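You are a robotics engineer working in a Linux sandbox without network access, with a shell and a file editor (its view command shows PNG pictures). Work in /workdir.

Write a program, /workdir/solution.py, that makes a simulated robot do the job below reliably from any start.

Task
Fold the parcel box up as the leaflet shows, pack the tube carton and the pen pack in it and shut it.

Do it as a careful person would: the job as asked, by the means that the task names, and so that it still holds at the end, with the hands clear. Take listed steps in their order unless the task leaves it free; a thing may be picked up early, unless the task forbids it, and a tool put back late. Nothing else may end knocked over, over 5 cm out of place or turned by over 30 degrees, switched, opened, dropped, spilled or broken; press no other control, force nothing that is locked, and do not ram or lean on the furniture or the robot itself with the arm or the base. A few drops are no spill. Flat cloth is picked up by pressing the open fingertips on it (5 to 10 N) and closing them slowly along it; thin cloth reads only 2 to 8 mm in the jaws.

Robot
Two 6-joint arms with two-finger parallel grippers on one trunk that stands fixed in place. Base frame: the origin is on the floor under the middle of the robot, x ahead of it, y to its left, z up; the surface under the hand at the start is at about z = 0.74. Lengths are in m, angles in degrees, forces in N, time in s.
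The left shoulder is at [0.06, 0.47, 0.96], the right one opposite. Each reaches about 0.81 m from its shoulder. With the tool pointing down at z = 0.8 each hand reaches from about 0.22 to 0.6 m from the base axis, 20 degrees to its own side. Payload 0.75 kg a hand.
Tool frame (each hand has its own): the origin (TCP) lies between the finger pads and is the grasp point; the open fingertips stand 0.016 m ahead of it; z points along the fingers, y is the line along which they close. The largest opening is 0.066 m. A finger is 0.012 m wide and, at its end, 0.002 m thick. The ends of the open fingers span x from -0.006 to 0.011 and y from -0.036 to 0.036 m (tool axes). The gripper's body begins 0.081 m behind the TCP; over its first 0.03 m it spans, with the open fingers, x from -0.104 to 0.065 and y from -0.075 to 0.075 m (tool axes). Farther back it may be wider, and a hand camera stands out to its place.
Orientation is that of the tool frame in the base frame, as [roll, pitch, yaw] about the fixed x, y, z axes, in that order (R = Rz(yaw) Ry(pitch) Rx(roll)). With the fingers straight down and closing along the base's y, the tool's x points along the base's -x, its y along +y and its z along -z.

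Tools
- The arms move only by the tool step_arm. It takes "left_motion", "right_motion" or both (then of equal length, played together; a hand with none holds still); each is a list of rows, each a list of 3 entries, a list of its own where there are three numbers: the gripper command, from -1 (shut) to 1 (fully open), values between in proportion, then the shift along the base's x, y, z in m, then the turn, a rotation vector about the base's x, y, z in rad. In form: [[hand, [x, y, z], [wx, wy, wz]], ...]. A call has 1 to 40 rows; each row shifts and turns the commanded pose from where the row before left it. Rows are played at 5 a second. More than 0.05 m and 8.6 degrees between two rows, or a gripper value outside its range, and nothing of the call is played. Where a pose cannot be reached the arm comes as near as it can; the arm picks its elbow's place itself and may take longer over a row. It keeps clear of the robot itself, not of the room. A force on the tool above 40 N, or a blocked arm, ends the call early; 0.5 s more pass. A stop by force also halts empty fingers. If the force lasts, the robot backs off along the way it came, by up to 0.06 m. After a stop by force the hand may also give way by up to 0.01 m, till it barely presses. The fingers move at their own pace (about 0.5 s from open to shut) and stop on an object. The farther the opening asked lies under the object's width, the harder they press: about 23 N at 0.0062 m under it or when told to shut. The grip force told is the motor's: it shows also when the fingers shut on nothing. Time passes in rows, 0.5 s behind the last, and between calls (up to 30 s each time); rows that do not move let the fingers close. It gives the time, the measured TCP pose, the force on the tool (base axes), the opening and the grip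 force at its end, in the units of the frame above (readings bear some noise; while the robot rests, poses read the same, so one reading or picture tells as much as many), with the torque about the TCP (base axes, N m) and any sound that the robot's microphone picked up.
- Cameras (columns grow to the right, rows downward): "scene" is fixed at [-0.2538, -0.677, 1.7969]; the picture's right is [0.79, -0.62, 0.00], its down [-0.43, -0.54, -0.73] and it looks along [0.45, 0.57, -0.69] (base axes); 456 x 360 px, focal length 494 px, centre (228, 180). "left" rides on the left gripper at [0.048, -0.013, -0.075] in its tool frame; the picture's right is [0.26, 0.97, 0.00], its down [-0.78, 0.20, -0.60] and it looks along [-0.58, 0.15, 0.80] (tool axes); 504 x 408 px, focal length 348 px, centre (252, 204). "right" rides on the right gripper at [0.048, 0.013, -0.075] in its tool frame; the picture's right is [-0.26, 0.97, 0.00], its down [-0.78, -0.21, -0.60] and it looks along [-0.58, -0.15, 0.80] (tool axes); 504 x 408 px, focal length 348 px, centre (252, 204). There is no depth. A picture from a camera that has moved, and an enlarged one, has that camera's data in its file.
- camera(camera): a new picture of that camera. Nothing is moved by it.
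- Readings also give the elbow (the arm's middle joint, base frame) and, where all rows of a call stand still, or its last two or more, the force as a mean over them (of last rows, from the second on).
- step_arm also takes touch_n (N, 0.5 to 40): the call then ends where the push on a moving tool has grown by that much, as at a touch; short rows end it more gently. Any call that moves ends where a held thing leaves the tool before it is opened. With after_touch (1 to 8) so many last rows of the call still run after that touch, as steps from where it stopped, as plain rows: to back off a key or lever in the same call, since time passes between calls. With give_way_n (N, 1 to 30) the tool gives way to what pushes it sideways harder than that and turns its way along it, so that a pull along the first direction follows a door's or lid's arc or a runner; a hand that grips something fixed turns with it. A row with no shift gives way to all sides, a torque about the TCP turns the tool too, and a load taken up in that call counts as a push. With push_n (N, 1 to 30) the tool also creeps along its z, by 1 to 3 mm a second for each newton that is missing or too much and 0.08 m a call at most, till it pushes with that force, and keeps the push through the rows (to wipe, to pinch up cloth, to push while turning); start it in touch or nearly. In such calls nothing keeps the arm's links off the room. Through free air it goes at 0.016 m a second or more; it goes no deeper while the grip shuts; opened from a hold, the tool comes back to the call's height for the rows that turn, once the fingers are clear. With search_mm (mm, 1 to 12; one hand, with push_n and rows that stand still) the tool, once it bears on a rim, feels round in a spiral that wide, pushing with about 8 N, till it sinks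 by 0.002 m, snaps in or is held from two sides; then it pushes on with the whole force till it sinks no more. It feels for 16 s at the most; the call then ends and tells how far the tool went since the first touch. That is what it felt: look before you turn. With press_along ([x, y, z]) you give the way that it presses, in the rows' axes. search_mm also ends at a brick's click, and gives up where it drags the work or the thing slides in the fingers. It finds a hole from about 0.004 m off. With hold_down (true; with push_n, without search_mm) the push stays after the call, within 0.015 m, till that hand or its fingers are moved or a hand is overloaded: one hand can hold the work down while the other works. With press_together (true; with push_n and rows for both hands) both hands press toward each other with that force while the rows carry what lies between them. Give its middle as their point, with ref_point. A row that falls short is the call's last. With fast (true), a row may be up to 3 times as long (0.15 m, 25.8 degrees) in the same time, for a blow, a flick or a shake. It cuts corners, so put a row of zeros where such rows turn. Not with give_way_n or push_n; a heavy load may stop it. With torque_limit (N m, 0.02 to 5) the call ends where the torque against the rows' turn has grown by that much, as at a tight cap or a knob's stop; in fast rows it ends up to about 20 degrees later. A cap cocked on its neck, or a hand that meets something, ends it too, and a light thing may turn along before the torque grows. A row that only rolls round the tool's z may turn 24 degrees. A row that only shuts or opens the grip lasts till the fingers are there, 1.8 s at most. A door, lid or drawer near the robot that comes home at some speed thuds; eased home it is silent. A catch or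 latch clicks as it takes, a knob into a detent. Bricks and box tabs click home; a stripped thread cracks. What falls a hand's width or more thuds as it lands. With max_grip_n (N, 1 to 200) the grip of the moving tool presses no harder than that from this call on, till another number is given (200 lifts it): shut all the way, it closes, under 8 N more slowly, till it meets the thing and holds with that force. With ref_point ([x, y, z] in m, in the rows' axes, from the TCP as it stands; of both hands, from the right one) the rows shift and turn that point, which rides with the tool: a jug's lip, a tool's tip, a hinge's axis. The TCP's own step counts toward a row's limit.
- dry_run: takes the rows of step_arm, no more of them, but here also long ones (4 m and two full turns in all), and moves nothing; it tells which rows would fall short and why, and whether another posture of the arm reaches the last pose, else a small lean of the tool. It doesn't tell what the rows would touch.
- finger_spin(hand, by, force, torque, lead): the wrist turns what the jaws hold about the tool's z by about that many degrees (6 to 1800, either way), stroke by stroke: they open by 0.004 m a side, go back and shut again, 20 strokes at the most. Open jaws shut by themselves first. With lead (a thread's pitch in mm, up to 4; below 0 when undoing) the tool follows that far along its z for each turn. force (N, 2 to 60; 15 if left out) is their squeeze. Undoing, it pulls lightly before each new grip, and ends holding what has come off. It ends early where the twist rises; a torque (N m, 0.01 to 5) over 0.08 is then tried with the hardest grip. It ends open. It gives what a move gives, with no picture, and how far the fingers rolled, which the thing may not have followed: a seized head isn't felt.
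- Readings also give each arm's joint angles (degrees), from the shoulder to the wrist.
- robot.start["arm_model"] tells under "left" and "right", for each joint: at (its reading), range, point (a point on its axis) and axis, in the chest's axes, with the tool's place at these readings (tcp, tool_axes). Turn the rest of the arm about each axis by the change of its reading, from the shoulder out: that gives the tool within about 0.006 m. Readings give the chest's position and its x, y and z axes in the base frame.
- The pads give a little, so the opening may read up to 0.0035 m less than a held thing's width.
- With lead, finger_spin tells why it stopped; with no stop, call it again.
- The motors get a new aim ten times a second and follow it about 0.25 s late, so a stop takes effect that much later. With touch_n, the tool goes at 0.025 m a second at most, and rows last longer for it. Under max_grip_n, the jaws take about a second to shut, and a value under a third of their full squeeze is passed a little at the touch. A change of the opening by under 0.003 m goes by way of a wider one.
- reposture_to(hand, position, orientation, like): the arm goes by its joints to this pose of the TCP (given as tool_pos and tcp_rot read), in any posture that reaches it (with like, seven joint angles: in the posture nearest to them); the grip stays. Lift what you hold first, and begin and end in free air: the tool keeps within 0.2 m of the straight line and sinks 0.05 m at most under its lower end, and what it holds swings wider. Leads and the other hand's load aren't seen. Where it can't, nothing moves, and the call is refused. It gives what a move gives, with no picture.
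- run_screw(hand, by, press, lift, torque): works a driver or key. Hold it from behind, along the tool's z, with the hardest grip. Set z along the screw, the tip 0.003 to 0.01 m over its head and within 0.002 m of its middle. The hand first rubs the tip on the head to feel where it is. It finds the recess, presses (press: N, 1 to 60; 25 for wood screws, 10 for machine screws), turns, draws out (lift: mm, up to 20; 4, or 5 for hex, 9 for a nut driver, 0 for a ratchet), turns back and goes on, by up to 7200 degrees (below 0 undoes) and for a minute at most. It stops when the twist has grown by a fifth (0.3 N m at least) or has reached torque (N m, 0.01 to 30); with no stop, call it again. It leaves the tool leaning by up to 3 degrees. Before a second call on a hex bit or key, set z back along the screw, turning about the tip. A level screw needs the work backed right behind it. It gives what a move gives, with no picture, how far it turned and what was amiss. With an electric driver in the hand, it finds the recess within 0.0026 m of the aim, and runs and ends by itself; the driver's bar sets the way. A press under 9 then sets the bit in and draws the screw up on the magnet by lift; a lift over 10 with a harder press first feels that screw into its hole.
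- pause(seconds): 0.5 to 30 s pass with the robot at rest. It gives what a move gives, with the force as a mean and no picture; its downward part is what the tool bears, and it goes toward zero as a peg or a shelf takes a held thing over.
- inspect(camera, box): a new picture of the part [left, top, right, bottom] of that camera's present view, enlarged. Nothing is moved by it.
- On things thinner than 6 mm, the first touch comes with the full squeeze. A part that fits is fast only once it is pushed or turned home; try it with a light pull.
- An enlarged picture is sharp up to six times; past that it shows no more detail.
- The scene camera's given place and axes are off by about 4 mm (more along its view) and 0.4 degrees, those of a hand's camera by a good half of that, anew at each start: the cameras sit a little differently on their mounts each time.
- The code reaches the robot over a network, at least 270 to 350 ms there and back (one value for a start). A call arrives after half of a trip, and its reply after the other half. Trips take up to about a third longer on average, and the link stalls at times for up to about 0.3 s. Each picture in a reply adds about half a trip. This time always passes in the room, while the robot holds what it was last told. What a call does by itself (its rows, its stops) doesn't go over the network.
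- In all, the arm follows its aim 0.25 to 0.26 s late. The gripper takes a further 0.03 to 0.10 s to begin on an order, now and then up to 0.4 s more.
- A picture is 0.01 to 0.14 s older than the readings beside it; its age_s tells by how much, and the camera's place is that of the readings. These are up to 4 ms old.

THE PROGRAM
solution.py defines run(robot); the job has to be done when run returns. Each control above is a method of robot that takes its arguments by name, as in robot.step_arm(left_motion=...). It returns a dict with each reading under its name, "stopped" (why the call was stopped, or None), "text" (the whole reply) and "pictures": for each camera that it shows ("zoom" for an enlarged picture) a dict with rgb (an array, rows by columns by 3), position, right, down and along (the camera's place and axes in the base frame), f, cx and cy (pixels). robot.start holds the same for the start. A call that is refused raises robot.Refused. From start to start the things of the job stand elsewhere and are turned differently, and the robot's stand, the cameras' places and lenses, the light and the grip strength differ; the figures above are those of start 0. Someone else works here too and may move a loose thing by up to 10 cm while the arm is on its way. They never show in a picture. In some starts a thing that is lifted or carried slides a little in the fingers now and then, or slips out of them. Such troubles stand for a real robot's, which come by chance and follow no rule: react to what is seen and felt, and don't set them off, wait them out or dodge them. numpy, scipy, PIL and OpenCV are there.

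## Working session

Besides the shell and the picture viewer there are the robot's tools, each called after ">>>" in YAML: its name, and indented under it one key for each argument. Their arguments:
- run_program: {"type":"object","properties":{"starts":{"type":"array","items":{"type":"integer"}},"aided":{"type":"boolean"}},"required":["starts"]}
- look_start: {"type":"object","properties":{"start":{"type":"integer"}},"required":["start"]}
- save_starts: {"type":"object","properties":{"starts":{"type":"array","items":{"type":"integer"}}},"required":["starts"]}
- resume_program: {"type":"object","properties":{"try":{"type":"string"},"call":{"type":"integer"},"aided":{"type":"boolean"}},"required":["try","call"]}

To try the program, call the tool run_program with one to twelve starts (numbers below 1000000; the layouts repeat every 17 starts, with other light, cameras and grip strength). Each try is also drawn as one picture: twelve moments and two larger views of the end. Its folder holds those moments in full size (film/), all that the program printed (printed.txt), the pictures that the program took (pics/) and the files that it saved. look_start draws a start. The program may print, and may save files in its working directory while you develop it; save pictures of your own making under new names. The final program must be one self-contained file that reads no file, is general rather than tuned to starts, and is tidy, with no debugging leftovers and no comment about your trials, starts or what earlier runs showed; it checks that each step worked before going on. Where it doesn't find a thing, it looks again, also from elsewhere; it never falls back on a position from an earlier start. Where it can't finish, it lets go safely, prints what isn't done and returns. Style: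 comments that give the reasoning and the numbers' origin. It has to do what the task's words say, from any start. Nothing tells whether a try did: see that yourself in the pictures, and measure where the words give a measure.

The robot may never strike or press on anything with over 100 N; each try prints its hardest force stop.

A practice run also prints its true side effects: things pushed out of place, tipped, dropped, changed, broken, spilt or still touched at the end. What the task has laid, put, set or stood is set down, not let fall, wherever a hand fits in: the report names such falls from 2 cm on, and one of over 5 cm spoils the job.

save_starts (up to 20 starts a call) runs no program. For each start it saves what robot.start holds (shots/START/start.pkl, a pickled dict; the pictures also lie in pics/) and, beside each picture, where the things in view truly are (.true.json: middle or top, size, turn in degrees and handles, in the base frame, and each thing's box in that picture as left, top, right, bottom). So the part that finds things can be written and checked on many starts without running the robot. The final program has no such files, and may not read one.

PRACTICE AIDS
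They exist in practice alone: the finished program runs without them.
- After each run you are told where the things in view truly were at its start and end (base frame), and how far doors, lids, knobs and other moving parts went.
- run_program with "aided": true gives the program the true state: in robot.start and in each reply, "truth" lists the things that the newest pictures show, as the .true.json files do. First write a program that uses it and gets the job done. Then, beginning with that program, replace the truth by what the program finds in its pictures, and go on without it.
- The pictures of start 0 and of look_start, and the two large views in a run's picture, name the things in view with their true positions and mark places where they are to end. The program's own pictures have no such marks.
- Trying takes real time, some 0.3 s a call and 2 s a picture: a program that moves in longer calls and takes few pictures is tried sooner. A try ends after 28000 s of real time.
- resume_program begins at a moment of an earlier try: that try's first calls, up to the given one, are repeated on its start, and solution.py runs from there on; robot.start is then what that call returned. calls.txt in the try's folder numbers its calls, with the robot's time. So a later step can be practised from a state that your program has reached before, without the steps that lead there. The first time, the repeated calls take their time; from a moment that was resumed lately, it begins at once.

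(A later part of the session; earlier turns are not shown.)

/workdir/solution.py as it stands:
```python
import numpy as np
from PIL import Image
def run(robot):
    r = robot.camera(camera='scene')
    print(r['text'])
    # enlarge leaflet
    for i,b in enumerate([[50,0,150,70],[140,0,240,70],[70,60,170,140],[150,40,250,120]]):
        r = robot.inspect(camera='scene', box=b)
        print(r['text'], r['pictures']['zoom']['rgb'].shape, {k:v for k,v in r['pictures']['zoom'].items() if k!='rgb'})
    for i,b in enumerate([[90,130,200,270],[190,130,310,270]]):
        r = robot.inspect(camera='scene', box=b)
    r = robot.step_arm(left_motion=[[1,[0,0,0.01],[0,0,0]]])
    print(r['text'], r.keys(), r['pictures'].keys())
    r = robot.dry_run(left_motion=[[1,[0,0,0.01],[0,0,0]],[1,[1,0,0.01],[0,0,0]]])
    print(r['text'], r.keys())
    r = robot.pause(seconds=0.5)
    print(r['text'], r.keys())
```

View /workdir/m.png

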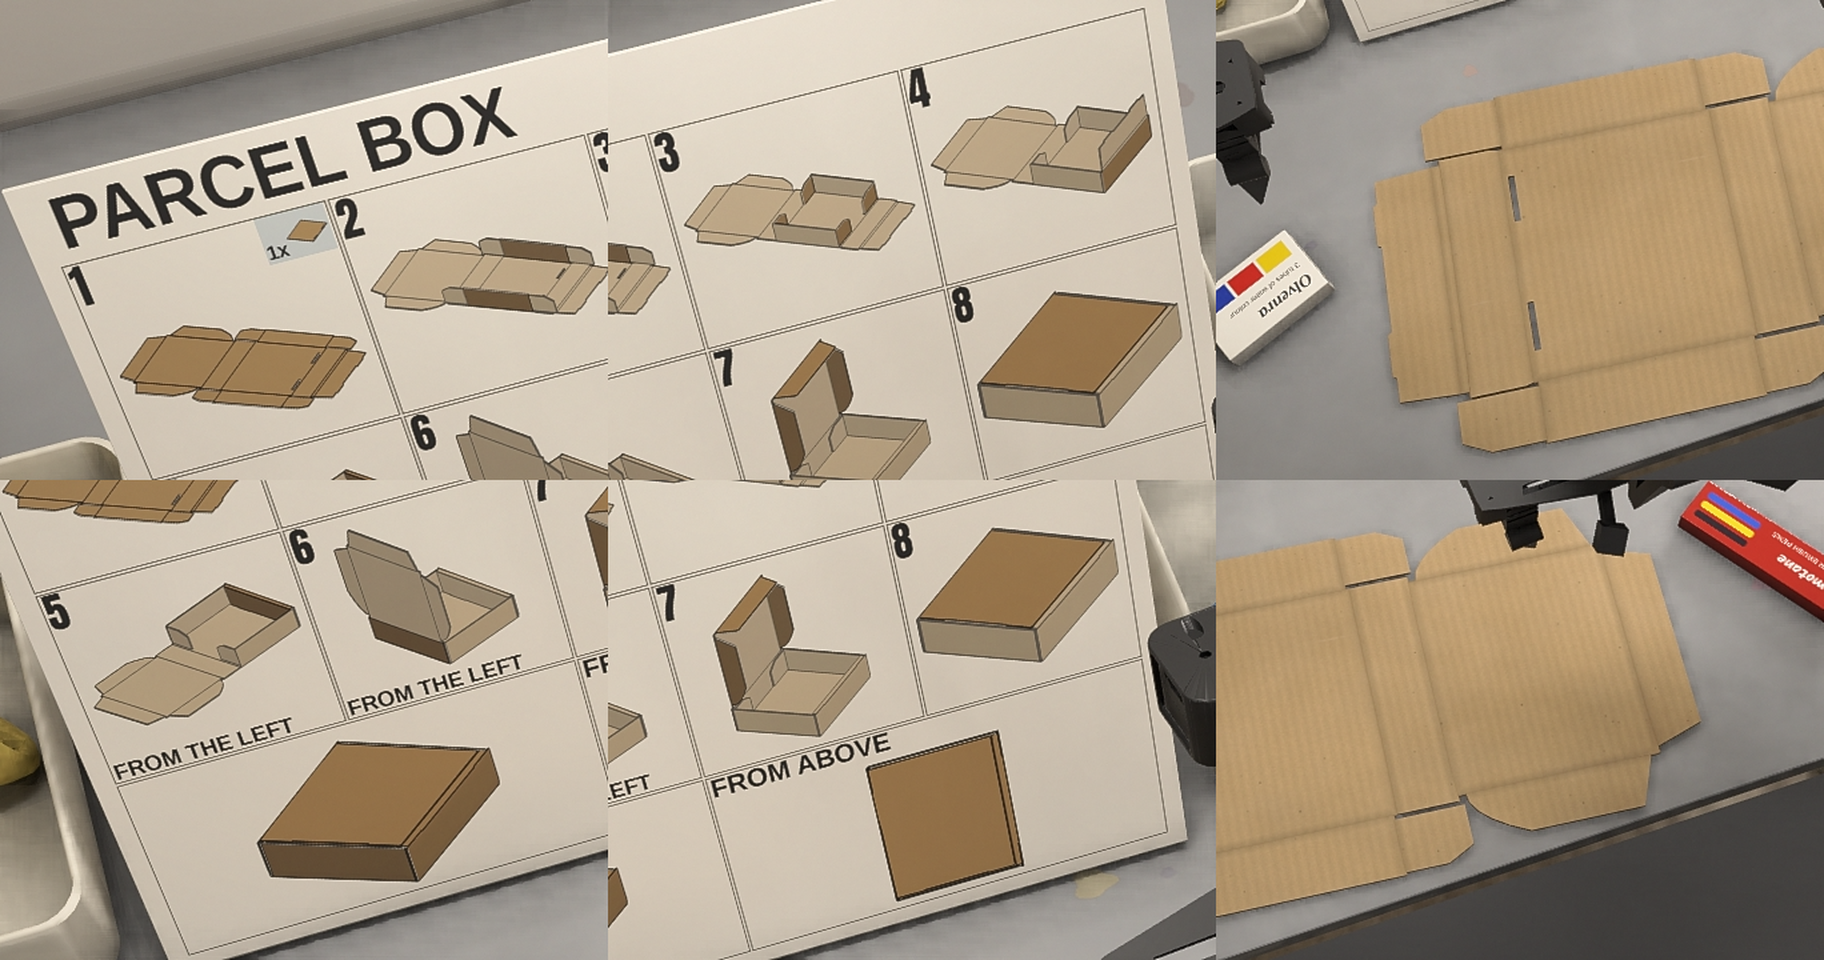

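```bash
mkdir -p /workdir/dev; cd /workdir; cat > dev/lib0.py <<'EOF'
import numpy as np, pickle, math
from scipy.spatial.transform import Rotation as Rot, Slerp
def rpy(a): return Rot.from_euler('xyz', a, degrees=True).as_matrix()
def rv(R): return Rot.from_matrix(R).as_rotvec()
def Rv(v): return Rot.from_rotvec(v).as_matrix()
def Rz(d): return Rv([0,0,math.radians(d)])
def Rx(d): return Rv([math.radians(d),0,0])
def Ry(d): return Rv([0,math.radians(d),0])
DOWN=np.diag([-1.,1,-1])
np.set_printoptions(precision=4,suppress=True,linewidth=200)
class Bot:
    def __init__(s,robot):
        s.robot=robot; s.r=robot.start; s.log=[]
        s.cp={h:s.pos(h) for h in('left','right')}
        s.cR={h:s.rot(h) for h in('left','right')}
        s.g={h:1.0 for h in('left','right')}
    def pos(s,h): return np.array(s.r[h+'_tool_pos'])
    def rot(s,h): return rpy(s.r[h+'_tcp_rot'])
    def rows(s,h,p,R=None,g=None,n=None,step=0.03,turn=7):
        R=s.cR[h] if R is None else R
        if g is not None: s.g[h]=g
        d=np.array(p)-s.cp[h]; w=rv(R@s.cR[h].T)
        if n is None: n=max(1,math.ceil(np.linalg.norm(d)/step),math.ceil(math.degrees(np.linalg.norm(w))/turn))
        s.cp[h]=np.array(p,float); s.cR[h]=R
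        return [[s.g[h],list(d/n),list(w/n)]]*n
    def play(s,left=None,right=None,**kw):
        n=max(len(left or []),len(right or []))
        m={}
        for h,rr in(('left',left),('right',right)):
            if rr: m[h+'_motion']=rr+[[rr[-1][0],[0,0,0],[0,0,0]]]*(n-len(rr))
        for i in range(0,n,40):
            s.r=s.robot.step_arm(**{k:v[i:i+40] for k,v in m.items()},**kw)
            if s.r['stopped']: print('STOP',s.r['stopped']); break
        return s.r
    def show(s,h,tag=''):
        print(tag,h,'t',s.r['time'],'cmd',s.cp[h],'err mm',(s.pos(h)-s.cp[h])*1e3,'deg',np.degrees(rv(s.rot(h)@s.cR[h].T)).round(2),'F',s.r[h+'_ft_force'],'w',s.r[h+'_grip_width'])
    def pic(s,cam,box=None,tag=''):
        r=s.robot.camera(camera=cam) if box is None else s.robot.inspect(camera=cam,box=[int(x) for x in box])
        p=list(r['pictures'].values())[0]
        s.log.append(dict(tag=tag,cam=cam,pic=p,read={k:v for k,v in s.r.items() if k not in('pictures','text')},truth=r.get('truth')))
        return p
    def save(s): pickle.dump(s.log,open('log.pkl','wb'))
def proj(c,P):
    d=np.atleast_2d(P)-c['position']; z=d@c['along']
    return np.stack([c['cx']+c['f']*(d@c['right'])/z,c['cy']+c['f']*(d@c['down'])/z],-1)
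def zoombox(c,P,w=76):
    u,v=proj(c,P)[0]; h=w*360/456
    u=min(max(u,w/2),456-w/2); v=min(max(v,h/2),360-h/2)
    return [u-w/2,v-h/2,u+w/2,v+h/2]
EOF
cat > dev/e1.py <<'EOF'
def run(robot):
    b=Bot(robot); sc=robot.start['pictures']['scene']
    b.play(left=b.rows('left',[0.25,0.55,1.05],DOWN),right=b.rows('right',[0.25,-0.35,1.05],DOWN))
    b.show('left'); b.show('right')
    b.r=robot.pause(seconds=1); b.show('left'); b.show('right')
    for k in range(3):
        b.play(left=b.rows('left',b.cp['left'])); b.show('left','zero')
    for x in (0.29,0.43):
        for y in (0.36,0.22,0.08,-0.04):
            b.pic('scene',zoombox(sc,[x,y,0.743]),'blank')
    b.pic('scene',zoombox(sc,[0.36,0.16,0.743],240),'blank')
    # hand over the blank
    for p,R in [([0.33,0.25,0.90],DOWN),([0.33,0.25,0.80],DOWN),([0.33,0.25,0.80],Rz(-45)@DOWN),([0.33,0.25,0.80],Rz(-90)@DOWN),([0.33,0.25,0.80],Rz(45)@DOWN)]:
        b.play(left=b.rows('left',p,R)); b.show('left')
        b.r=robot.pause(seconds=1); b.show('left')
        b.pic('left',tag='hand')
    for R,g in [(Rz(-40)@Ry(-85)@DOWN,1),(Rz(-40)@Ry(-85)@DOWN,-1),(Rz(-40)@Ry(-85)@Rz(90)@DOWN,-1),(Rz(-40)@Ry(-85)@Rz(90)@DOWN,1)]:
        b.play(left=b.rows('left',[0.48,0.15,0.95],R,g)); b.r=robot.pause(seconds=1); b.show('left')
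        b.pic('scene',zoombox(sc,b.pos('left')-b.rot('left')[:,2]*0.05,130),'finger')
        b.pic('left',tag='hand')
    b.save()
EOF
cat dev/lib0.py dev/e1.py > solution.py
```

```text
(no output)
```

>>> run_program:
  starts: [3]
  aided: true

```text
start 3: the program ran to its end; ended at 60 s after 45 calls; force stops 0; side effects: none; picture: runs/003_start3/film.png
truly, at the start (base frame, m): parcel box middle [0.365, 0.232, 0.741], turned 174.0 degrees; tube carton middle [0.404, 0.493, 0.749], turned 114.0 degrees; parcel box inside top [0.365, 0.23, 0.743], turned 174.0 degrees; pen pack middle [0.37, -0.177, 0.749], turned 34.0 degrees; parcel box lid middle [0.343, 0.03, 0.741], turned to 0.0 degrees (shut 90.0, open 0.0); parcel box lid flap middle [0.333, -0.064, 0.741], turned to 0.0 degrees (shut 90.0, open 0.0); parcel box left lid wing middle [0.446, 0.015, 0.741], turned to 0.0 degrees (shut 90.0, open 0.0); parcel box right lid wing middle [0.239, 0.038, 0.741], turned to 0.0 degrees (shut 90.0, open 0.0); parcel box back wall middle [0.353, 0.128, 0.741], turned to -0.0 degrees (shut 90.0, open 0.0); parcel box inner wall middle [0.381, 0.386, 0.741], turned to 0.0 degrees (shut 90.0, open 0.0); parcel box wall top middle [0.379, 0.361, 0.741], turned to -0.0 degrees (shut 90.0, open 0.0); parcel box left back ear middle [0.467, 0.116, 0.741], turned to 0.0 degrees (shut 90.0, open 0.0); parcel box front wall middle [0.376, 0.335, 0.741], turned to -0.0 degrees (shut 90.0, open 0.0); parcel box right back ear middle [0.24, 0.141, 0.741], turned to 0.0 degrees (shut 90.0, open 0.0); parcel box right front ear middle [0.263, 0.35, 0.741], turned to -0.0 degrees (shut 90.0, open 0.0); parcel box left front ear middle [0.49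, 0.326, 0.741], turned to -0.0 degrees (shut 90.0, open 0.0)
truly, at the end (base frame, m): parcel box middle [0.365, 0.232, 0.741], turned 174.0 degrees; tube carton middle [0.404, 0.493, 0.749], turned 114.0 degrees; parcel box inside top [0.365, 0.23, 0.743], turned 174.0 degrees; pen pack middle [0.37, -0.177, 0.749], turned 34.0 degrees; parcel box left side middle [0.478, 0.219, 0.741], turned to 0.0 degrees (shut 90.0, open 0.0); parcel box left back ear middle [0.467, 0.116, 0.741], turned to 0.0 degrees (shut 90.0, open 0.0); parcel box back wall middle [0.353, 0.128, 0.741], turned to -0.0 degrees (shut 90.0, open 0.0); parcel box left front ear middle [0.49, 0.326, 0.741], turned to -0.0 degrees (shut 90.0, open 0.0); parcel box leaflet middle [0.683, 0.172, 0.873], turned -90.0 degrees; parcel box left lid wing middle [0.446, 0.015, 0.741], turned to 0.0 degrees (shut 90.0, open 0.0); parcel box front wall middle [0.376, 0.335, 0.741], turned to -0.0 degrees (shut 90.0, open 0.0); parcel box lid middle [0.343, 0.03, 0.741], turned to 0.0 degrees (shut 90.0, open 0.0); parcel box wall top middle [0.379, 0.361, 0.741], turned to -0.0 degrees (shut 90.0, open 0.0); parcel box right side middle [0.251, 0.244, 0.741], turned to 0.0 degrees (shut 90.0, open 0.0); parcel box inner wall middle [0.381, 0.386, 0.741], turned to 0.0 degrees (shut 90.0, open 0.0); parcel box right back ear middle [0.24, 0.141, 0.741], turned to 0.0 degrees (shut 90.0, open 0.0)
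truly, parts that move: parcel box lid turns from 90 (shut) to 0 (open) degrees: 0 at the start, 0 to 0 on the way, 0 at the end; parcel box lid flap turns from 90 (shut) to 0 (open) degrees: 0 at the start, 0 to 0 on the way, 0 at the end; parcel box left lid wing turns from 90 (shut) to 0 (open) degrees: 0 at the start, 0 to 0 on the way, 0 at the end; parcel box right lid wing turns from 90 (shut) to 0 (open) degrees: 0 at the start, 0 to 0 on the way, 0 at the end; parcel box back wall turns from 90 (shut) to 0 (open) degrees: -0 at the start, -0 to -0 on the way, -0 at the end; parcel box inner wall turns from 90 (shut) to 0 (open) degrees: 0 at the start, 0 to 0 on the way, 0 at the end; parcel box wall top turns from 90 (shut) to 0 (open) degrees: -0 at the start, -0 to -0 on the way, -0 at the end; parcel box left back ear turns from 90 (shut) to 0 (open) degrees: 0 at the start, 0 to 0 on the way, 0 at the end
 left t 3.3 cmd [0.25 0.55 1.05] err mm [2.  0.3 1.6] deg [-0.2 -0.   0.2] F [1.5, 0.1, 1.7] w 0.0661
 right t 3.3 cmd [ 0.25 -0.35  1.05] err mm [3.4 2.2 7.5] deg [ 0.6 -0.3  0. ] F [0.8, 0.4, 0.1] w 0.0661
 left t 5.2 cmd [0.25 0.55 1.05] err mm [1.8 0.3 1.5] deg [-0.2 -0.   0.2] F [1.7, 0.7, 0.6] w 0.0661
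 right t 5.2 cmd [ 0.25 -0.35  1.05] err mm [2.7 1.7 6.6] deg [ 0.5 -0.2  0.1] F [1.3, 1.1, 0.8] w 0.0661
zero left t 6.4 cmd [0.25 0.55 1.05] err mm [1.6 0.2 1.4] deg [-0.2  0.1  0.3] F [2.8, 0.7, 0.0] w 0.0661
zero left t 7.4 cmd [0.25 0.55 1.05] err mm [1.5 0.2 1.3] deg [-0.2  0.1  0.3] F [1.0, 0.4, 0.3] w 0.0661
zero left t 8.5 cmd [0.25 0.55 1.05] err mm [1.5 0.3 1.3] deg [-0.2  0.1  0.3] F [1.9, 1.0, -0.1] w 0.0661
 left t 16.7 cmd [0.33 0.25 0.9 ] err mm [-2.9  2.9  0.2] deg [0.5 0.2 0.2] F [-1.5, 1.5, 0.6] w 0.0661
 left t 18.6 cmd [0.33 0.25 0.9 ] err mm [-2.1  1.9  0.1] deg [0.4 0.  0.2] F [-0.9, 0.5, -0.2] w 0.0661
 left t 20.8 cmd [0.33 0.25 0.8 ] err mm [-1.   0.6  4.4] deg [ 0.  -0.4  0.2] F [-0.2, 0.9, 0.8] w 0.0661
 left t 22.7 cmd [0.33 0.25 0.8 ] err mm [-1.3  0.9  3.9] deg [ 0.  -0.4  0.2] F [1.1, 0.4, 1.7] w 0.0661
 left t 25.5 cmd [0.33 0.25 0.8 ] err mm [-0.9  1.   1.7] deg [-0.35 -0.07 -0.2 ] F [-0.9, -0.3, 0.2] w 0.0661
 left t 27.3 cmd [0.33 0.25 0.8 ] err mm [-1.   1.2  1.6] deg [-0.35 -0.07 -0.2 ] F [-1.3, -0.6, -0.5] w 0.0661
 left t 30.2 cmd [0.33 0.25 0.8 ] err mm [-1.8  2.1  1. ] deg [-0.4  0.5  0.3] F [-1.2, 2.0, 0.8] w 0.0661
 left t 32.1 cmd [0.33 0.25 0.8 ] err mm [-1.6  2.   1.1] deg [-0.4  0.5  0.2] F [-1.5, 1.0, 1.5] w 0.0661
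 left t 37.5 cmd [0.33 0.25 0.8 ] err mm [-1.4  2.7  0.8] deg [ 0.99 -0.14 -0.3 ] F [0.4, 0.3, 0.7] w 0.0661
 left t 39.5 cmd [0.33 0.25 0.8 ] err mm [-1.4  2.5  0.7] deg [ 0.92 -0.21 -0.3 ] F [-0.2, 0.0, 0.9] w 0.0661
 left t 45.5 cmd [0.48 0.15 0.95] err mm [-33.4  20.7 -32.2] deg [-0.04 19.   14.52] F [-1.5, 0.9, 0.2] w 0.0661
 left t 49.9 cmd [0.48 0.15 0.95] err mm [-32.8  20.5 -31.8] deg [ 0.08 18.88 14.42] F [-0.6, 1.8, -0.3] w 0.0
 left t 54.0 cmd [0.48 0.15 0.95] err mm [-32.4  21.9 -33.1] deg [ 71.09 -31.18  -7.17] F [-0.1, 1.5, 0.4] w 0.0
 left t 58.3 cmd [0.48 0.15 0.95] err mm [-32.3  21.8 -33.3] deg [ 70.98 -30.74  -6.85] F [-1.4, 1.5, -0.3] w 0.0659
```

```bash
cd /workdir; ls runs/003*; cat runs/003*/printed.txt | head -60
```

```text
calls.txt
film
film.png
log.pkl
pics
printed.txt
solution.py
 left t 3.3 cmd [0.25 0.55 1.05] err mm [2.  0.3 1.6] deg [-0.2 -0.   0.2] F [1.5, 0.1, 1.7] w 0.0661
 right t 3.3 cmd [ 0.25 -0.35  1.05] err mm [3.4 2.2 7.5] deg [ 0.6 -0.3  0. ] F [0.8, 0.4, 0.1] w 0.0661
 left t 5.2 cmd [0.25 0.55 1.05] err mm [1.8 0.3 1.5] deg [-0.2 -0.   0.2] F [1.7, 0.7, 0.6] w 0.0661
 right t 5.2 cmd [ 0.25 -0.35  1.05] err mm [2.7 1.7 6.6] deg [ 0.5 -0.2  0.1] F [1.3, 1.1, 0.8] w 0.0661
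zero left t 6.4 cmd [0.25 0.55 1.05] err mm [1.6 0.2 1.4] deg [-0.2  0.1  0.3] F [2.8, 0.7, 0.0] w 0.0661
zero left t 7.4 cmd [0.25 0.55 1.05] err mm [1.5 0.2 1.3] deg [-0.2  0.1  0.3] F [1.0, 0.4, 0.3] w 0.0661
zero left t 8.5 cmd [0.25 0.55 1.05] err mm [1.5 0.3 1.3] deg [-0.2  0.1  0.3] F [1.9, 1.0, -0.1] w 0.0661
 left t 16.7 cmd [0.33 0.25 0.9 ] err mm [-2.9  2.9  0.2] deg [0.5 0.2 0.2] F [-1.5, 1.5, 0.6] w 0.0661
 left t 18.6 cmd [0.33 0.25 0.9 ] err mm [-2.1  1.9  0.1] deg [0.4 0.  0.2] F [-0.9, 0.5, -0.2] w 0.0661
 left t 20.8 cmd [0.33 0.25 0.8 ] err mm [-1.   0.6  4.4] deg [ 0.  -0.4  0.2] F [-0.2, 0.9, 0.8] w 0.0661
 left t 22.7 cmd [0.33 0.25 0.8 ] err mm [-1.3  0.9  3.9] deg [ 0.  -0.4  0.2] F [1.1, 0.4, 1.7] w 0.0661
 left t 25.5 cmd [0.33 0.25 0.8 ] err mm [-0.9  1.   1.7] deg [-0.35 -0.07 -0.2 ] F [-0.9, -0.3, 0.2] w 0.0661
 left t 27.3 cmd [0.33 0.25 0.8 ] err mm [-1.   1.2  1.6] deg [-0.35 -0.07 -0.2 ] F [-1.3, -0.6, -0.5] w 0.0661
 left t 30.2 cmd [0.33 0.25 0.8 ] err mm [-1.8  2.1  1. ] deg [-0.4  0.5  0.3] F [-1.2, 2.0, 0.8] w 0.0661
 left t 32.1 cmd [0.33 0.25 0.8 ] err mm [-1.6  2.   1.1] deg [-0.4  0.5  0.2] F [-1.5, 1.0, 1.5] w 0.0661
 left t 37.5 cmd [0.33 0.25 0.8 ] err mm [-1.4  2.7  0.8] deg [ 0.99 -0.14 -0.3 ] F [0.4, 0.3, 0.7] w 0.0661
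 left t 39.5 cmd [0.33 0.25 0.8 ] err mm [-1.4  2.5  0.7] deg [ 0.92 -0.21 -0.3 ] F [-0.2, 0.0, 0.9] w 0.0661
 left t 45.5 cmd [0.48 0.15 0.95] err mm [-33.4  20.7 -32.2] deg [-0.04 19.   14.52] F [-1.5, 0.9, 0.2] w 0.0661
 left t 49.9 cmd [0.48 0.15 0.95] err mm [-32.8  20.5 -31.8] deg [ 0.08 18.88 14.42] F [-0.6, 1.8, -0.3] w 0.0
 left t 54.0 cmd [0.48 0.15 0.95] err mm [-32.4  21.9 -33.1] deg [ 71.09 -31.18  -7.17] F [-0.1, 1.5, 0.4] w 0.0
 left t 58.3 cmd [0.48 0.15 0.95] err mm [-32.3  21.8 -33.3] deg [ 70.98 -30.74  -6.85] F [-1.4, 1.5, -0.3] w 0.0659
```

```bash
cd /workdir; cat > dev/mont.py <<'EOF'
import sys,pickle,numpy as np
from PIL import Image,ImageDraw
def mont(ims,out,cols=3,scale=1,labels=None):
    w=max(i.shape[1] for i in ims);h=max(i.shape[0] for i in ims)
    W=Image.new('RGB',(w*cols,h*((len(ims)+cols-1)//cols)))
    for k,i in enumerate(ims):
        I=Image.fromarray(np.ascontiguousarray(i))
        if labels: ImageDraw.Draw(I).text((3,3),str(labels[k]),fill=(255,0,255))
        W.paste(I,((k%cols)*w,(k//cols)*h))
    if scale!=1: W=W.resize((int(W.width*scale),int(W.height*scale)),Image.LANCZOS)
    W.save(out)
if __name__=='__main__':
    import glob
    d=sorted(glob.glob(f'/workdir/runs/{int(sys.argv[1]):03d}_*'))[0]
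    L=pickle.load(open(d+'/log.pkl','rb'))
    L=[e for e in L if 'pic' in e]
    idx=eval(sys.argv[2]) if len(sys.argv)>2 else range(len(L))
    mont([L[i]['pic']['rgb'] for i in idx],'/workdir/m.png',int(sys.argv[3]) if len(sys.argv)>3 else 3,float(sys.argv[4]) if len(sys.argv)>4 else 1,[f"{i} {L[i]['tag']}" for i in idx])
EOF
python3 dev/mont.py 3 "[9,10,11,12,13,15,14,16,18]"; python3 -c "
import pickle
L=pickle.load(open('/workdir/runs/003_start3/log.pkl','rb'))
for e in L[14::2]: print(e['read']['left_joint angles'])
print(L[0]['truth'])
" | cut -c1-600
```

```text
[43.8, 14.9, 0.0, 130.1, -154.2, 36.3, 175.3]
[43.7, 14.9, 0.0, 130.1, -154.5, 36.3, 175.3]
[43.7, 15.0, 0.0, 129.9, -153.4, 35.9, 175.3]
[43.9, 15.0, 0.0, 129.8, -152.5, 35.8, 175.1]
[{'name': 'parcel box', 'centre': [0.365, 0.232, 0.741], 'size': [0.183, 0.163, 0.003], 'yaw': 174.0, 'tilt': 0, 'foot_top_z': [0.74, 0.743]}, {'name': 'tube carton', 'centre': [0.404, 0.493, 0.749], 'size': [0.085, 0.055, 0.019], 'yaw': 114.0, 'tilt': 0, 'foot_top_z': [0.74, 0.759]}, {'name': 'parcel box inside', 'top': [0.365, 0.23, 0.743], 'size': [0.156, 0.126], 'yaw': 174.0}, {'name': 'pen pack', 'centre': [0.37, -0.177, 0.749], 'size': [0.142, 0.04, 0.018], 'yaw': 34.0, 'tilt': 0, 'foot_top_z': [0.74, 0.758]}, {'name': 'parcel box right front ear', 'centre': [0.263, 0.35, 0.741], 'handle
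```

View /workdir/m.png

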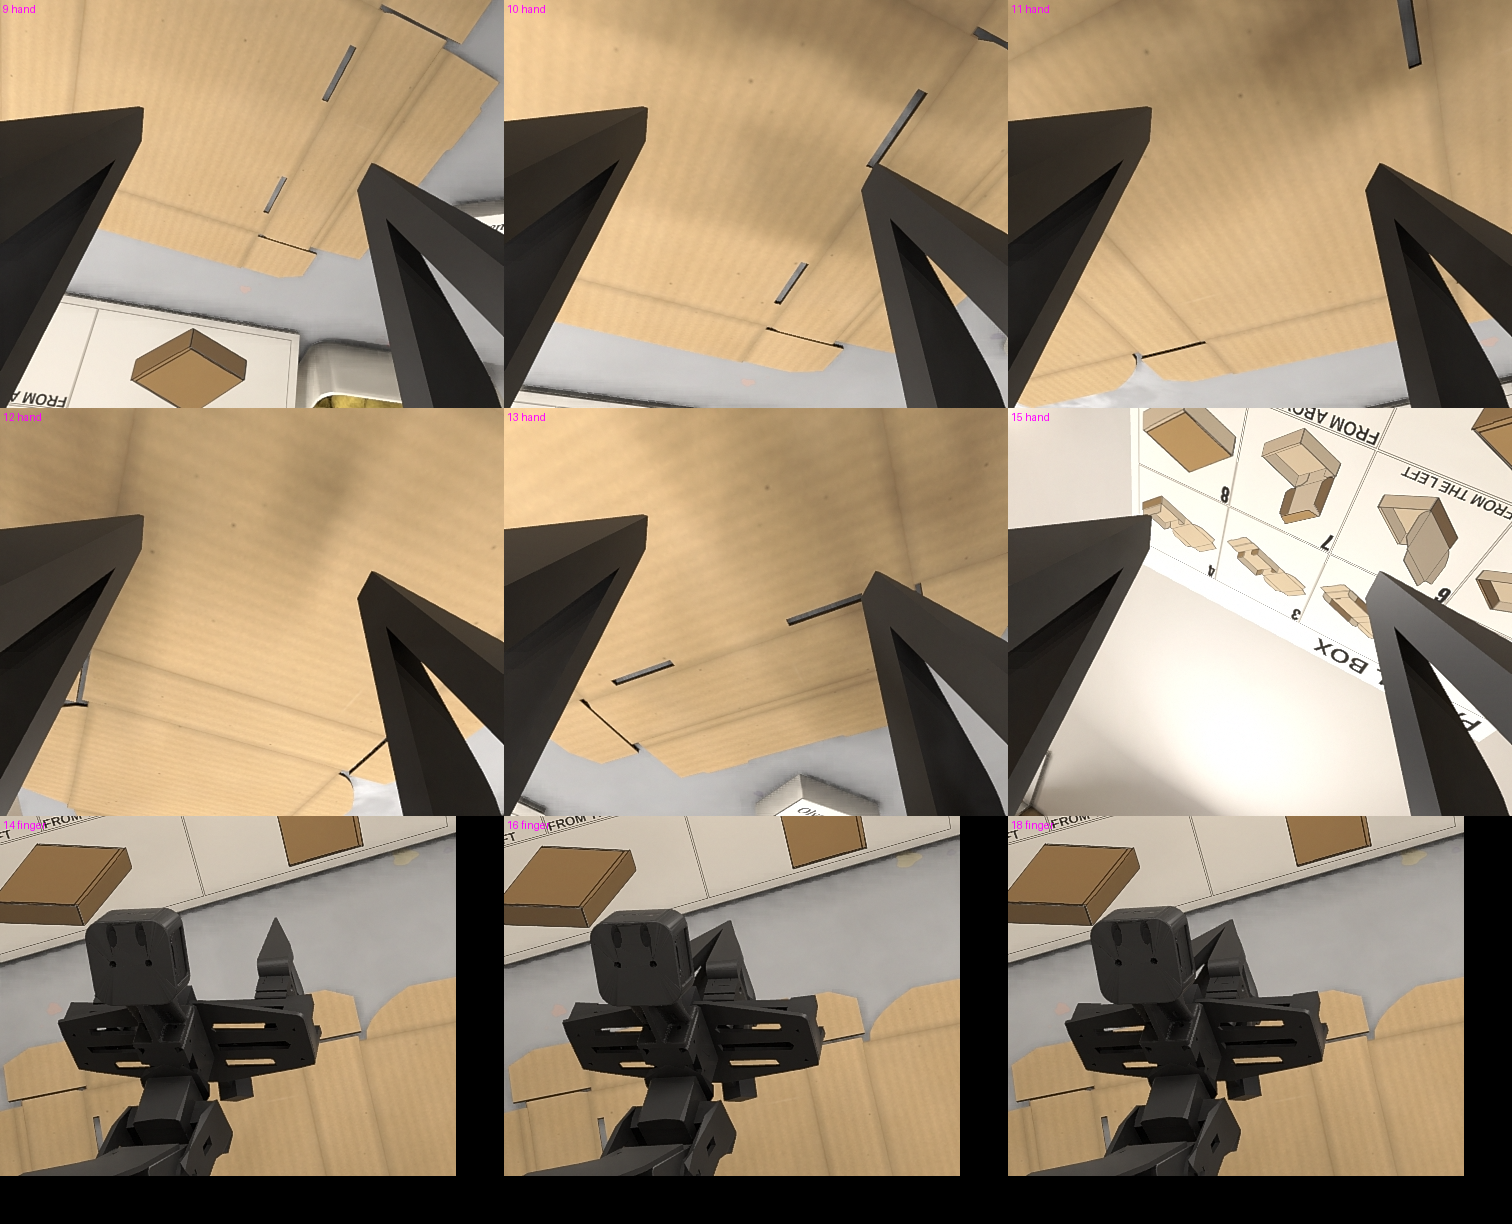

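```bash
cd /workdir; cat > dev/rect.py <<'EOF'
import pickle,numpy as np,cv2,sys
sys.path.insert(0,'dev')
from lib0 import *
L=pickle.load(open('runs/003_start3/log.pkl','rb'))
T={t['name']:t for e in L for t in e['truth']}
for n,t in T.items():
    if 'pivot' in t or 'box' in n: print(n,{k:v for k,v in t.items() if k in('centre','pivot','handles','size','yaw','top')})
c=np.array([0.365,0.232]);a=math.radians(174-180)
U=np.array([math.cos(a),math.sin(a)]);V=np.array([-U[1],U[0]])
S=3.4 # px/mm
v=np.arange(-330,200,1/S)/1e3;u=np.arange(150,-150,-1/S)/1e3
vv,uu=np.meshgrid(v,u)
P=np.stack([c[0]+uu*U[0]+vv*V[0],c[1]+uu*U[1]+vv*V[1],np.full_like(uu,0.743)],-1)
out=np.zeros(uu.shape+(3,),np.uint8)
for e in [L[8]]+L[:8]:
    q=proj(e['pic'],P.reshape(-1,3)).reshape(uu.shape+(2,)).astype(np.float32)-0.5
    im=cv2.remap(e['pic']['rgb'],q[...,0],q[...,1],cv2.INTER_CUBIC)
    ok=(q[...,0]>2)&(q[...,0]<453)&(q[...,1]>2)&(q[...,1]<357)
    out[ok]=im[ok]
for k in range(-320,200,20):
    x=int((k+330)*S); cv2.line(out,(x,0),(x,12),(255,0,255),1); cv2.putText(out,str(k),(x-10,25),0,0.4,(255,0,255))
for k in range(-140,150,20):
    y=int((150-k)*S); cv2.line(out,(0,y),(12,y),(255,0,255),1); cv2.putText(out,str(k),(14,y+4),0,0.4,(255,0,255))
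cv2.imwrite('m.png',out[...,::-1])
EOF
python3 dev/rect.py
```

```text
parcel box {'centre': [0.365, 0.232, 0.741], 'size': [0.183, 0.163, 0.003], 'yaw': 174.0}
parcel box inside {'top': [0.365, 0.23, 0.743], 'size': [0.156, 0.126], 'yaw': 174.0}
parcel box right front ear {'centre': [0.263, 0.35, 0.741], 'handles': [[0.269, 0.372, 0.741]], 'pivot': [0.259, 0.322, 0.741]}
parcel box inner wall {'centre': [0.381, 0.386, 0.741], 'handles': [[0.383, 0.4, 0.741]], 'pivot': [0.379, 0.364, 0.741]}
parcel box wall top {'centre': [0.379, 0.361, 0.741], 'pivot': [0.378, 0.358, 0.741]}
parcel box front wall {'centre': [0.376, 0.335, 0.741], 'pivot': [0.373, 0.313, 0.741]}
parcel box lid flap {'centre': [0.333, -0.064, 0.741], 'handles': [[0.331, -0.075, 0.741]], 'pivot': [0.335, -0.046, 0.741]}
parcel box right side {'centre': [0.251, 0.244, 0.741], 'pivot': [0.274, 0.242, 0.741]}
parcel box left front ear {'centre': [0.49, 0.326, 0.741], 'handles': [[0.483, 0.349, 0.741]], 'pivot': [0.487, 0.297, 0.741]}
parcel box back wall {'centre': [0.353, 0.128, 0.741], 'pivot': [0.356, 0.151, 0.741]}
parcel box right back ear {'centre': [0.24, 0.141, 0.741], 'handles': [[0.242, 0.122, 0.741]], 'pivot': [0.242, 0.166, 0.741]}
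parcel box left side {'centre': [0.478, 0.219, 0.741], 'pivot': [0.456, 0.222, 0.741]}
parcel box left back ear {'centre': [0.467, 0.116, 0.741], 'handles': [[0.456, 0.098, 0.741]], 'pivot': [0.47, 0.142, 0.741]}
parcel box lid {'centre': [0.343, 0.03, 0.741], 'pivot': [0.351, 0.106, 0.741]}
parcel box right lid wing {'centre': [0.239, 0.038, 0.741], 'handles': [[0.226, 0.029, 0.741]], 'pivot': [0.256, 0.039, 0.741]}
parcel box leaflet {'centre': [0.683, 0.172, 0.873], 'size': [0.42, 0.193, 0.265], 'yaw': -90.0}
parcel box left lid wing {'centre': [0.446, 0.015, 0.741], 'handles': [[0.457, 0.004, 0.741]], 'pivot': [0.429, 0.02, 0.741]}
```

View /workdir/m.png

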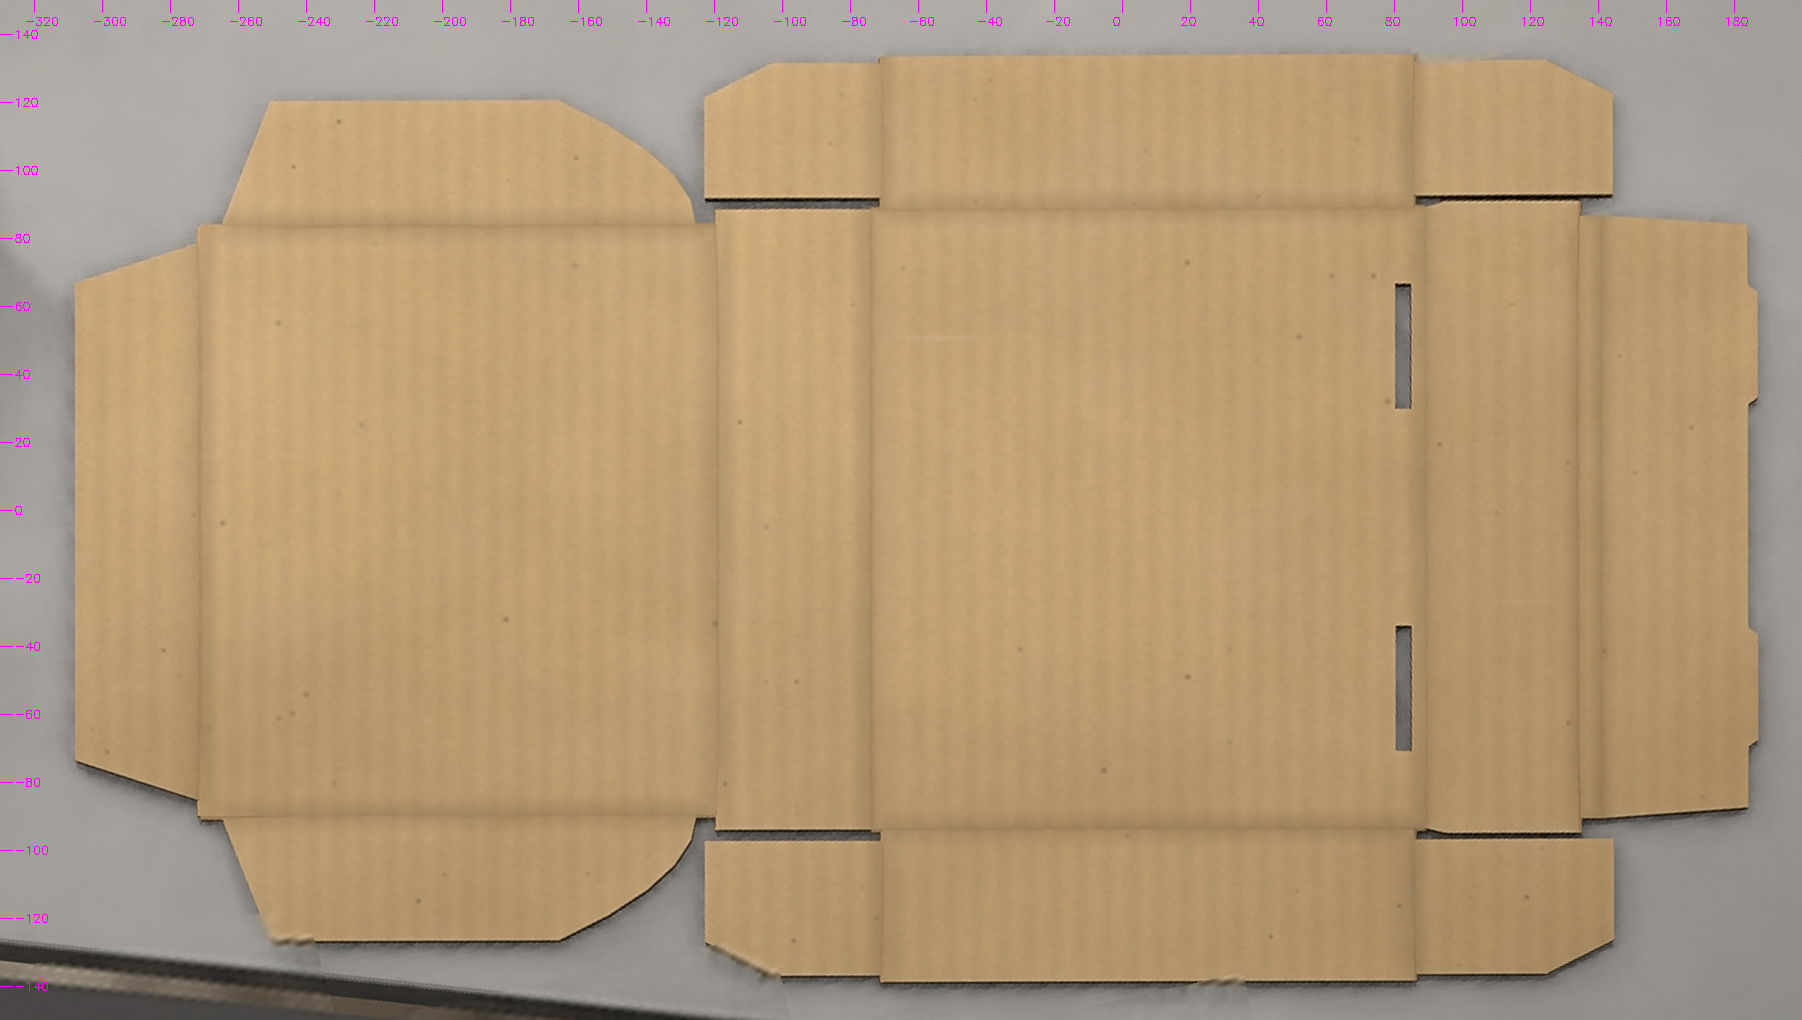

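```bash
cd /workdir
cat > dev/kin.py <<'EOF'
class Kin:
    def __init__(s,m,chest=np.array([0,0,0.96])):
        k=[0,1,3,4,5,6]
        s.q0=np.array(m['at'])[k]; s.lim=np.array(m['range'])[k]
        s.pt=np.array(m['point'])[k]+chest; s.ax=np.array(m['axis'],float)[k]; s.ax/=np.linalg.norm(s.ax,axis=1)[:,None]
        s.p=np.array(m['tcp'])+chest; s.R=Rot.from_matrix(np.array(m['tool_axes']).T).as_matrix()
    def fk(s,q):
        R=np.eye(3); t=np.zeros(3); P=[];A=[]
        Rs=Rot.from_rotvec(s.ax*np.radians(q-s.q0)[:,None]).as_matrix()
        for i in range(6):
            P.append(R@s.pt[i]+t); A.append(R@s.ax[i])
            t=t+R@(s.pt[i]-Rs[i]@s.pt[i]); R=R@Rs[i]
        p=R@s.p+t; P=np.array(P);A=np.array(A)
        J=np.vstack([np.cross(A,p-P).T,A.T])
        return p,R@s.R,J,P
    def ik(s,p,R,q,it=60):
        q=np.array(q,float)
        for _ in range(it):
            p1,R1,J,_=s.fk(q); e=np.r_[p-p1,0.2*rv(R@R1.T)]; J=J*np.array([1,1,1,.2,.2,.2])[:,None]
            if np.linalg.norm(e)<2e-4: break
            d=np.degrees(J.T@np.linalg.solve(J@J.T+1e-4*np.eye(6),e)); d*=min(1,20/abs(d).max())
            q=np.clip(q+d,s.lim[:,0],s.lim[:,1])
        return q,np.linalg.norm(e)
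def tool(z,x):
    z=np.array(z,float);z/=np.linalg.norm(z);x=np.array(x,float);x=x-z*(x@z);x/=np.linalg.norm(x)
    return np.stack([x,np.cross(z,x),z],1)
EOF
cat > dev/t.py <<'EOF'
exec(open('dev/lib0.py').read());exec(open('dev/kin.py').read())
s=pickle.load(open('shots/7/start.pkl','rb'));c=s['pictures']['scene']
K=Kin(s['arm_model']['right'])
print(c['position'],c['along'])
for p in ([0.45,-0.3,0.95],[0.5,-0.35,0.95],[0.45,-0.2,0.95]):
  p=np.array(p);d=p-c['position'];d/=np.linalg.norm(d);print(proj(c,p))
  z=np.array([1,0,-0.6]);z=z-d*(z@d)
  for x in (d,-d,np.cross(z,d),-np.cross(z,d)):
    q,e=K.ik(p,tool(z,x),K.q0);print(z.round(2),q.round(),round(e,4))
EOF
python3 dev/t.py
```

```text
[ 0.1012 -0.8164  1.3734] [ 0.2409  0.7537 -0.6115]
[[339.7359 160.4216]]
[ 0.63 -0.55 -0.15] [ 51.  25. 112. -82.  84. 175.] 0.0601
[ 0.63 -0.55 -0.15] [ 51.  25. 112. -82.  84.  12.] 0.0
[ 0.63 -0.55 -0.15] [ 51.  25. 112. -82.  84. -78.] 0.0
[ 0.63 -0.55 -0.15] [ 51.  25. 112. -81.  84. 102.] 0.0
[[385.3793 172.8195]]
[ 0.53 -0.55 -0.1 ] [ 41.  28. 109. -87.  82. 175.] 0.0574
[ 0.53 -0.55 -0.1 ] [ 41.  28. 109. -87.  82.  11.] 0.0
[ 0.53 -0.55 -0.1 ] [ 41.  28. 109. -87.  82. -79.] 0.0
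[ 0.53 -0.55 -0.1 ] [ 41.  28. 109. -87.  82. 101.] 0.0001
[[311.6784 128.5317]]
[ 0.69 -0.55 -0.23] [ 59.  33.  93. -74.  87. 175.] 0.034
[ 0.69 -0.55 -0.23] [ 59.  34.  93. -74.  87.   5.] 0.0
[ 0.69 -0.55 -0.23] [ 59.  33.  93. -74.  87. -85.] 0.0
[ 0.69 -0.55 -0.23] [ 59.  34.  93. -74.  87.  95.] 0.0
```

```bash
cd /workdir; cat > dev/e2.py <<'EOF'
def run(robot):
    b=Bot(robot); sc=robot.start['pictures']['scene']
    p=np.array([0.45,-0.3,0.95]);d=p-sc['position'];d/=np.linalg.norm(d)
    z=np.array([1,0,-0.6]);z=z-d*(z@d)
    for x,g in ((-d,1),(-d,-1),(np.cross(z,d),-1),(-np.cross(z,d),-1)):
        R=tool(z,x)
        if np.linalg.norm(rv(R@b.cR['right'].T))>2.8:
            b.play(right=b.rows('right',p,tool(z,-d),g))
        b.play(right=b.rows('right',p,R,g)); b.show('right')
        b.pic('scene',zoombox(sc,b.pos('right')-b.rot('right')[:,2]*0.04,130),'finger')
        b.pic('scene',zoombox(sc,b.pos('right')-b.rot('right')[:,2]*0.09,260),'finger')
    b.pic('right')
    b.save()
EOF
cat dev/lib0.py dev/kin.py dev/e2.py > solution.py
```

```text
(no output)
```

>>> run_program:
  starts: [7]

```text
start 7: the program ran to its end; ended at 20 s after 14 calls; force stops 0; side effects: none; picture: runs/004_start7/film.png
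truly, at the start (base frame, m): parcel box middle [0.325, 0.046, 0.741], turned -158.0 degrees; tube carton middle [0.34, 0.37, 0.749], turned -16.0 degrees; parcel box inside top [0.325, 0.045, 0.743], turned -158.0 degrees; pen pack middle [0.425, -0.402, 0.749], turned 73.0 degrees; parcel box left front ear middle [0.391, 0.188, 0.741], turned to -0.0 degrees (shut 90.0, open 0.0); parcel box left side middle [0.431, 0.089, 0.741], turned to 0.0 degrees (shut 90.0, open 0.0); parcel box front wall middle [0.286, 0.143, 0.741], turned to -0.0 degrees (shut 90.0, open 0.0); parcel box back wall middle [0.363, -0.05, 0.741], turned to -0.0 degrees (shut 90.0, open 0.0); parcel box lid middle [0.4, -0.142, 0.741], turned to 0.0 degrees (shut 90.0, open 0.0); parcel box right lid wing middle [0.304, -0.184, 0.741], turned to 0.0 degrees (shut 90.0, open 0.0); parcel box wall top middle [0.277, 0.167, 0.741], turned to -0.0 degrees (shut 90.0, open 0.0); parcel box right back ear middle [0.257, -0.092, 0.741], turned to 0.0 degrees (shut 90.0, open 0.0); parcel box inner wall middle [0.267, 0.191, 0.741], turned to 0.0 degrees (shut 90.0, open 0.0); parcel box lid flap middle [0.435, -0.23, 0.741], turned to 0.0 degrees (shut 90.0, open 0.0); parcel box right side middle [0.219, 0.004, 0.741], turned to 0.0 degrees (shut 90.0, open 0.0); parcel box left lid wing middle [0.498, -0.107, 0.741], turned to 0.0 degrees (shut 90.0, open 0.0)
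truly, at the end (base frame, m): parcel box middle [0.325, 0.046, 0.741], turned -158.0 degrees; tube carton middle [0.34, 0.37, 0.749], turned -16.0 degrees; parcel box inside top [0.325, 0.045, 0.743], turned -158.0 degrees; pen pack middle [0.425, -0.402, 0.749], turned 73.0 degrees; parcel box lid flap middle [0.435, -0.23, 0.741], turned to 0.0 degrees (shut 90.0, open 0.0); parcel box left front ear middle [0.391, 0.188, 0.741], turned to -0.0 degrees (shut 90.0, open 0.0); parcel box left side middle [0.431, 0.089, 0.741], turned to 0.0 degrees (shut 90.0, open 0.0); parcel box front wall middle [0.286, 0.143, 0.741], turned to -0.0 degrees (shut 90.0, open 0.0); parcel box wall top middle [0.277, 0.167, 0.741], turned to -0.0 degrees (shut 90.0, open 0.0); blue painting shirt middle [0.65, -0.341, 0.778], its own corners (two of the hem, then the upper outer ends) [[0.628, -0.371, 0.745], [0.638, -0.313, 0.745], [0.618, -0.246, 0.745], [0.694, -0.391, 0.745]], the middle of its top edge [0.655, -0.306, 0.804], 18% lying open; parcel box inner wall middle [0.267, 0.191, 0.741], turned to 0.0 degrees (shut 90.0, open 0.0); parcel box lid middle [0.4, -0.142, 0.741], turned to 0.0 degrees (shut 90.0, open 0.0); washing basket middle [0.645, -0.33, 0.77], turned -90.0 degrees; parcel box right lid wing middle [0.304, -0.184, 0.741], turned to 0.0 degrees (shut 90.0, open 0.0); parcel box left lid wing middle [0.498, -0.107, 0.741], turned to 0.0 degrees (shut 90.0, open 0.0); parcel box left back ear middle [0.469, -0.008, 0.741], turned to 0.0 degrees (shut 90.0, open 0.0)
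truly, parts that move: parcel box left front ear turns from 90 (shut) to 0 (open) degrees: -0 at the start, -0 to -0 on the way, -0 at the end; parcel box left side turns from 90 (shut) to 0 (open) degrees: 0 at the start, 0 to 0 on the way, 0 at the end; parcel box front wall turns from 90 (shut) to 0 (open) degrees: -0 at the start, -0 to -0 on the way, -0 at the end; parcel box back wall turns from 90 (shut) to 0 (open) degrees: -0 at the start, -0 to -0 on the way, -0 at the end; parcel box lid turns from 90 (shut) to 0 (open) degrees: 0 at the start, 0 to 0 on the way, 0 at the end; parcel box right lid wing turns from 90 (shut) to 0 (open) degrees: 0 at the start, 0 to 0 on the way, 0 at the end; parcel box wall top turns from 90 (shut) to 0 (open) degrees: -0 at the start, -0 to -0 on the way, -0 at the end; parcel box right back ear turns from 90 (shut) to 0 (open) degrees: 0 at the start, 0 to 0 on the way, 0 at the end
 right t 3.9 cmd [ 0.45 -0.3   0.95] err mm [-1.9  2.5 -3.3] deg [-0.29  2.29 -0.38] F [1.4, 2.7, -2.4] w 0.0661
 right t 6.6 cmd [ 0.45 -0.3   0.95] err mm [-1.6  2.5 -2.8] deg [-0.46  2.21 -0.17] F [0.8, 0.6, -1.1] w 0.0003
 right t 10.9 cmd [ 0.45 -0.3   0.95] err mm [-1.7 -0.9  1.2] deg [-0.35  0.84 -1.3 ] F [-1.6, -0.7, 1.5] w 0.0003
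 right t 18.8 cmd [ 0.45 -0.3   0.95] err mm [-0.1  0.4 -2.3] deg [-0.97  1.27  1.07] F [1.2, 1.6, -1.8] w 0.0003
```

```bash
cd /workdir; python3 dev/mont.py 4 "[0,2,4,6,1,3,5,7]" 4 
```

```text
(no output)
```

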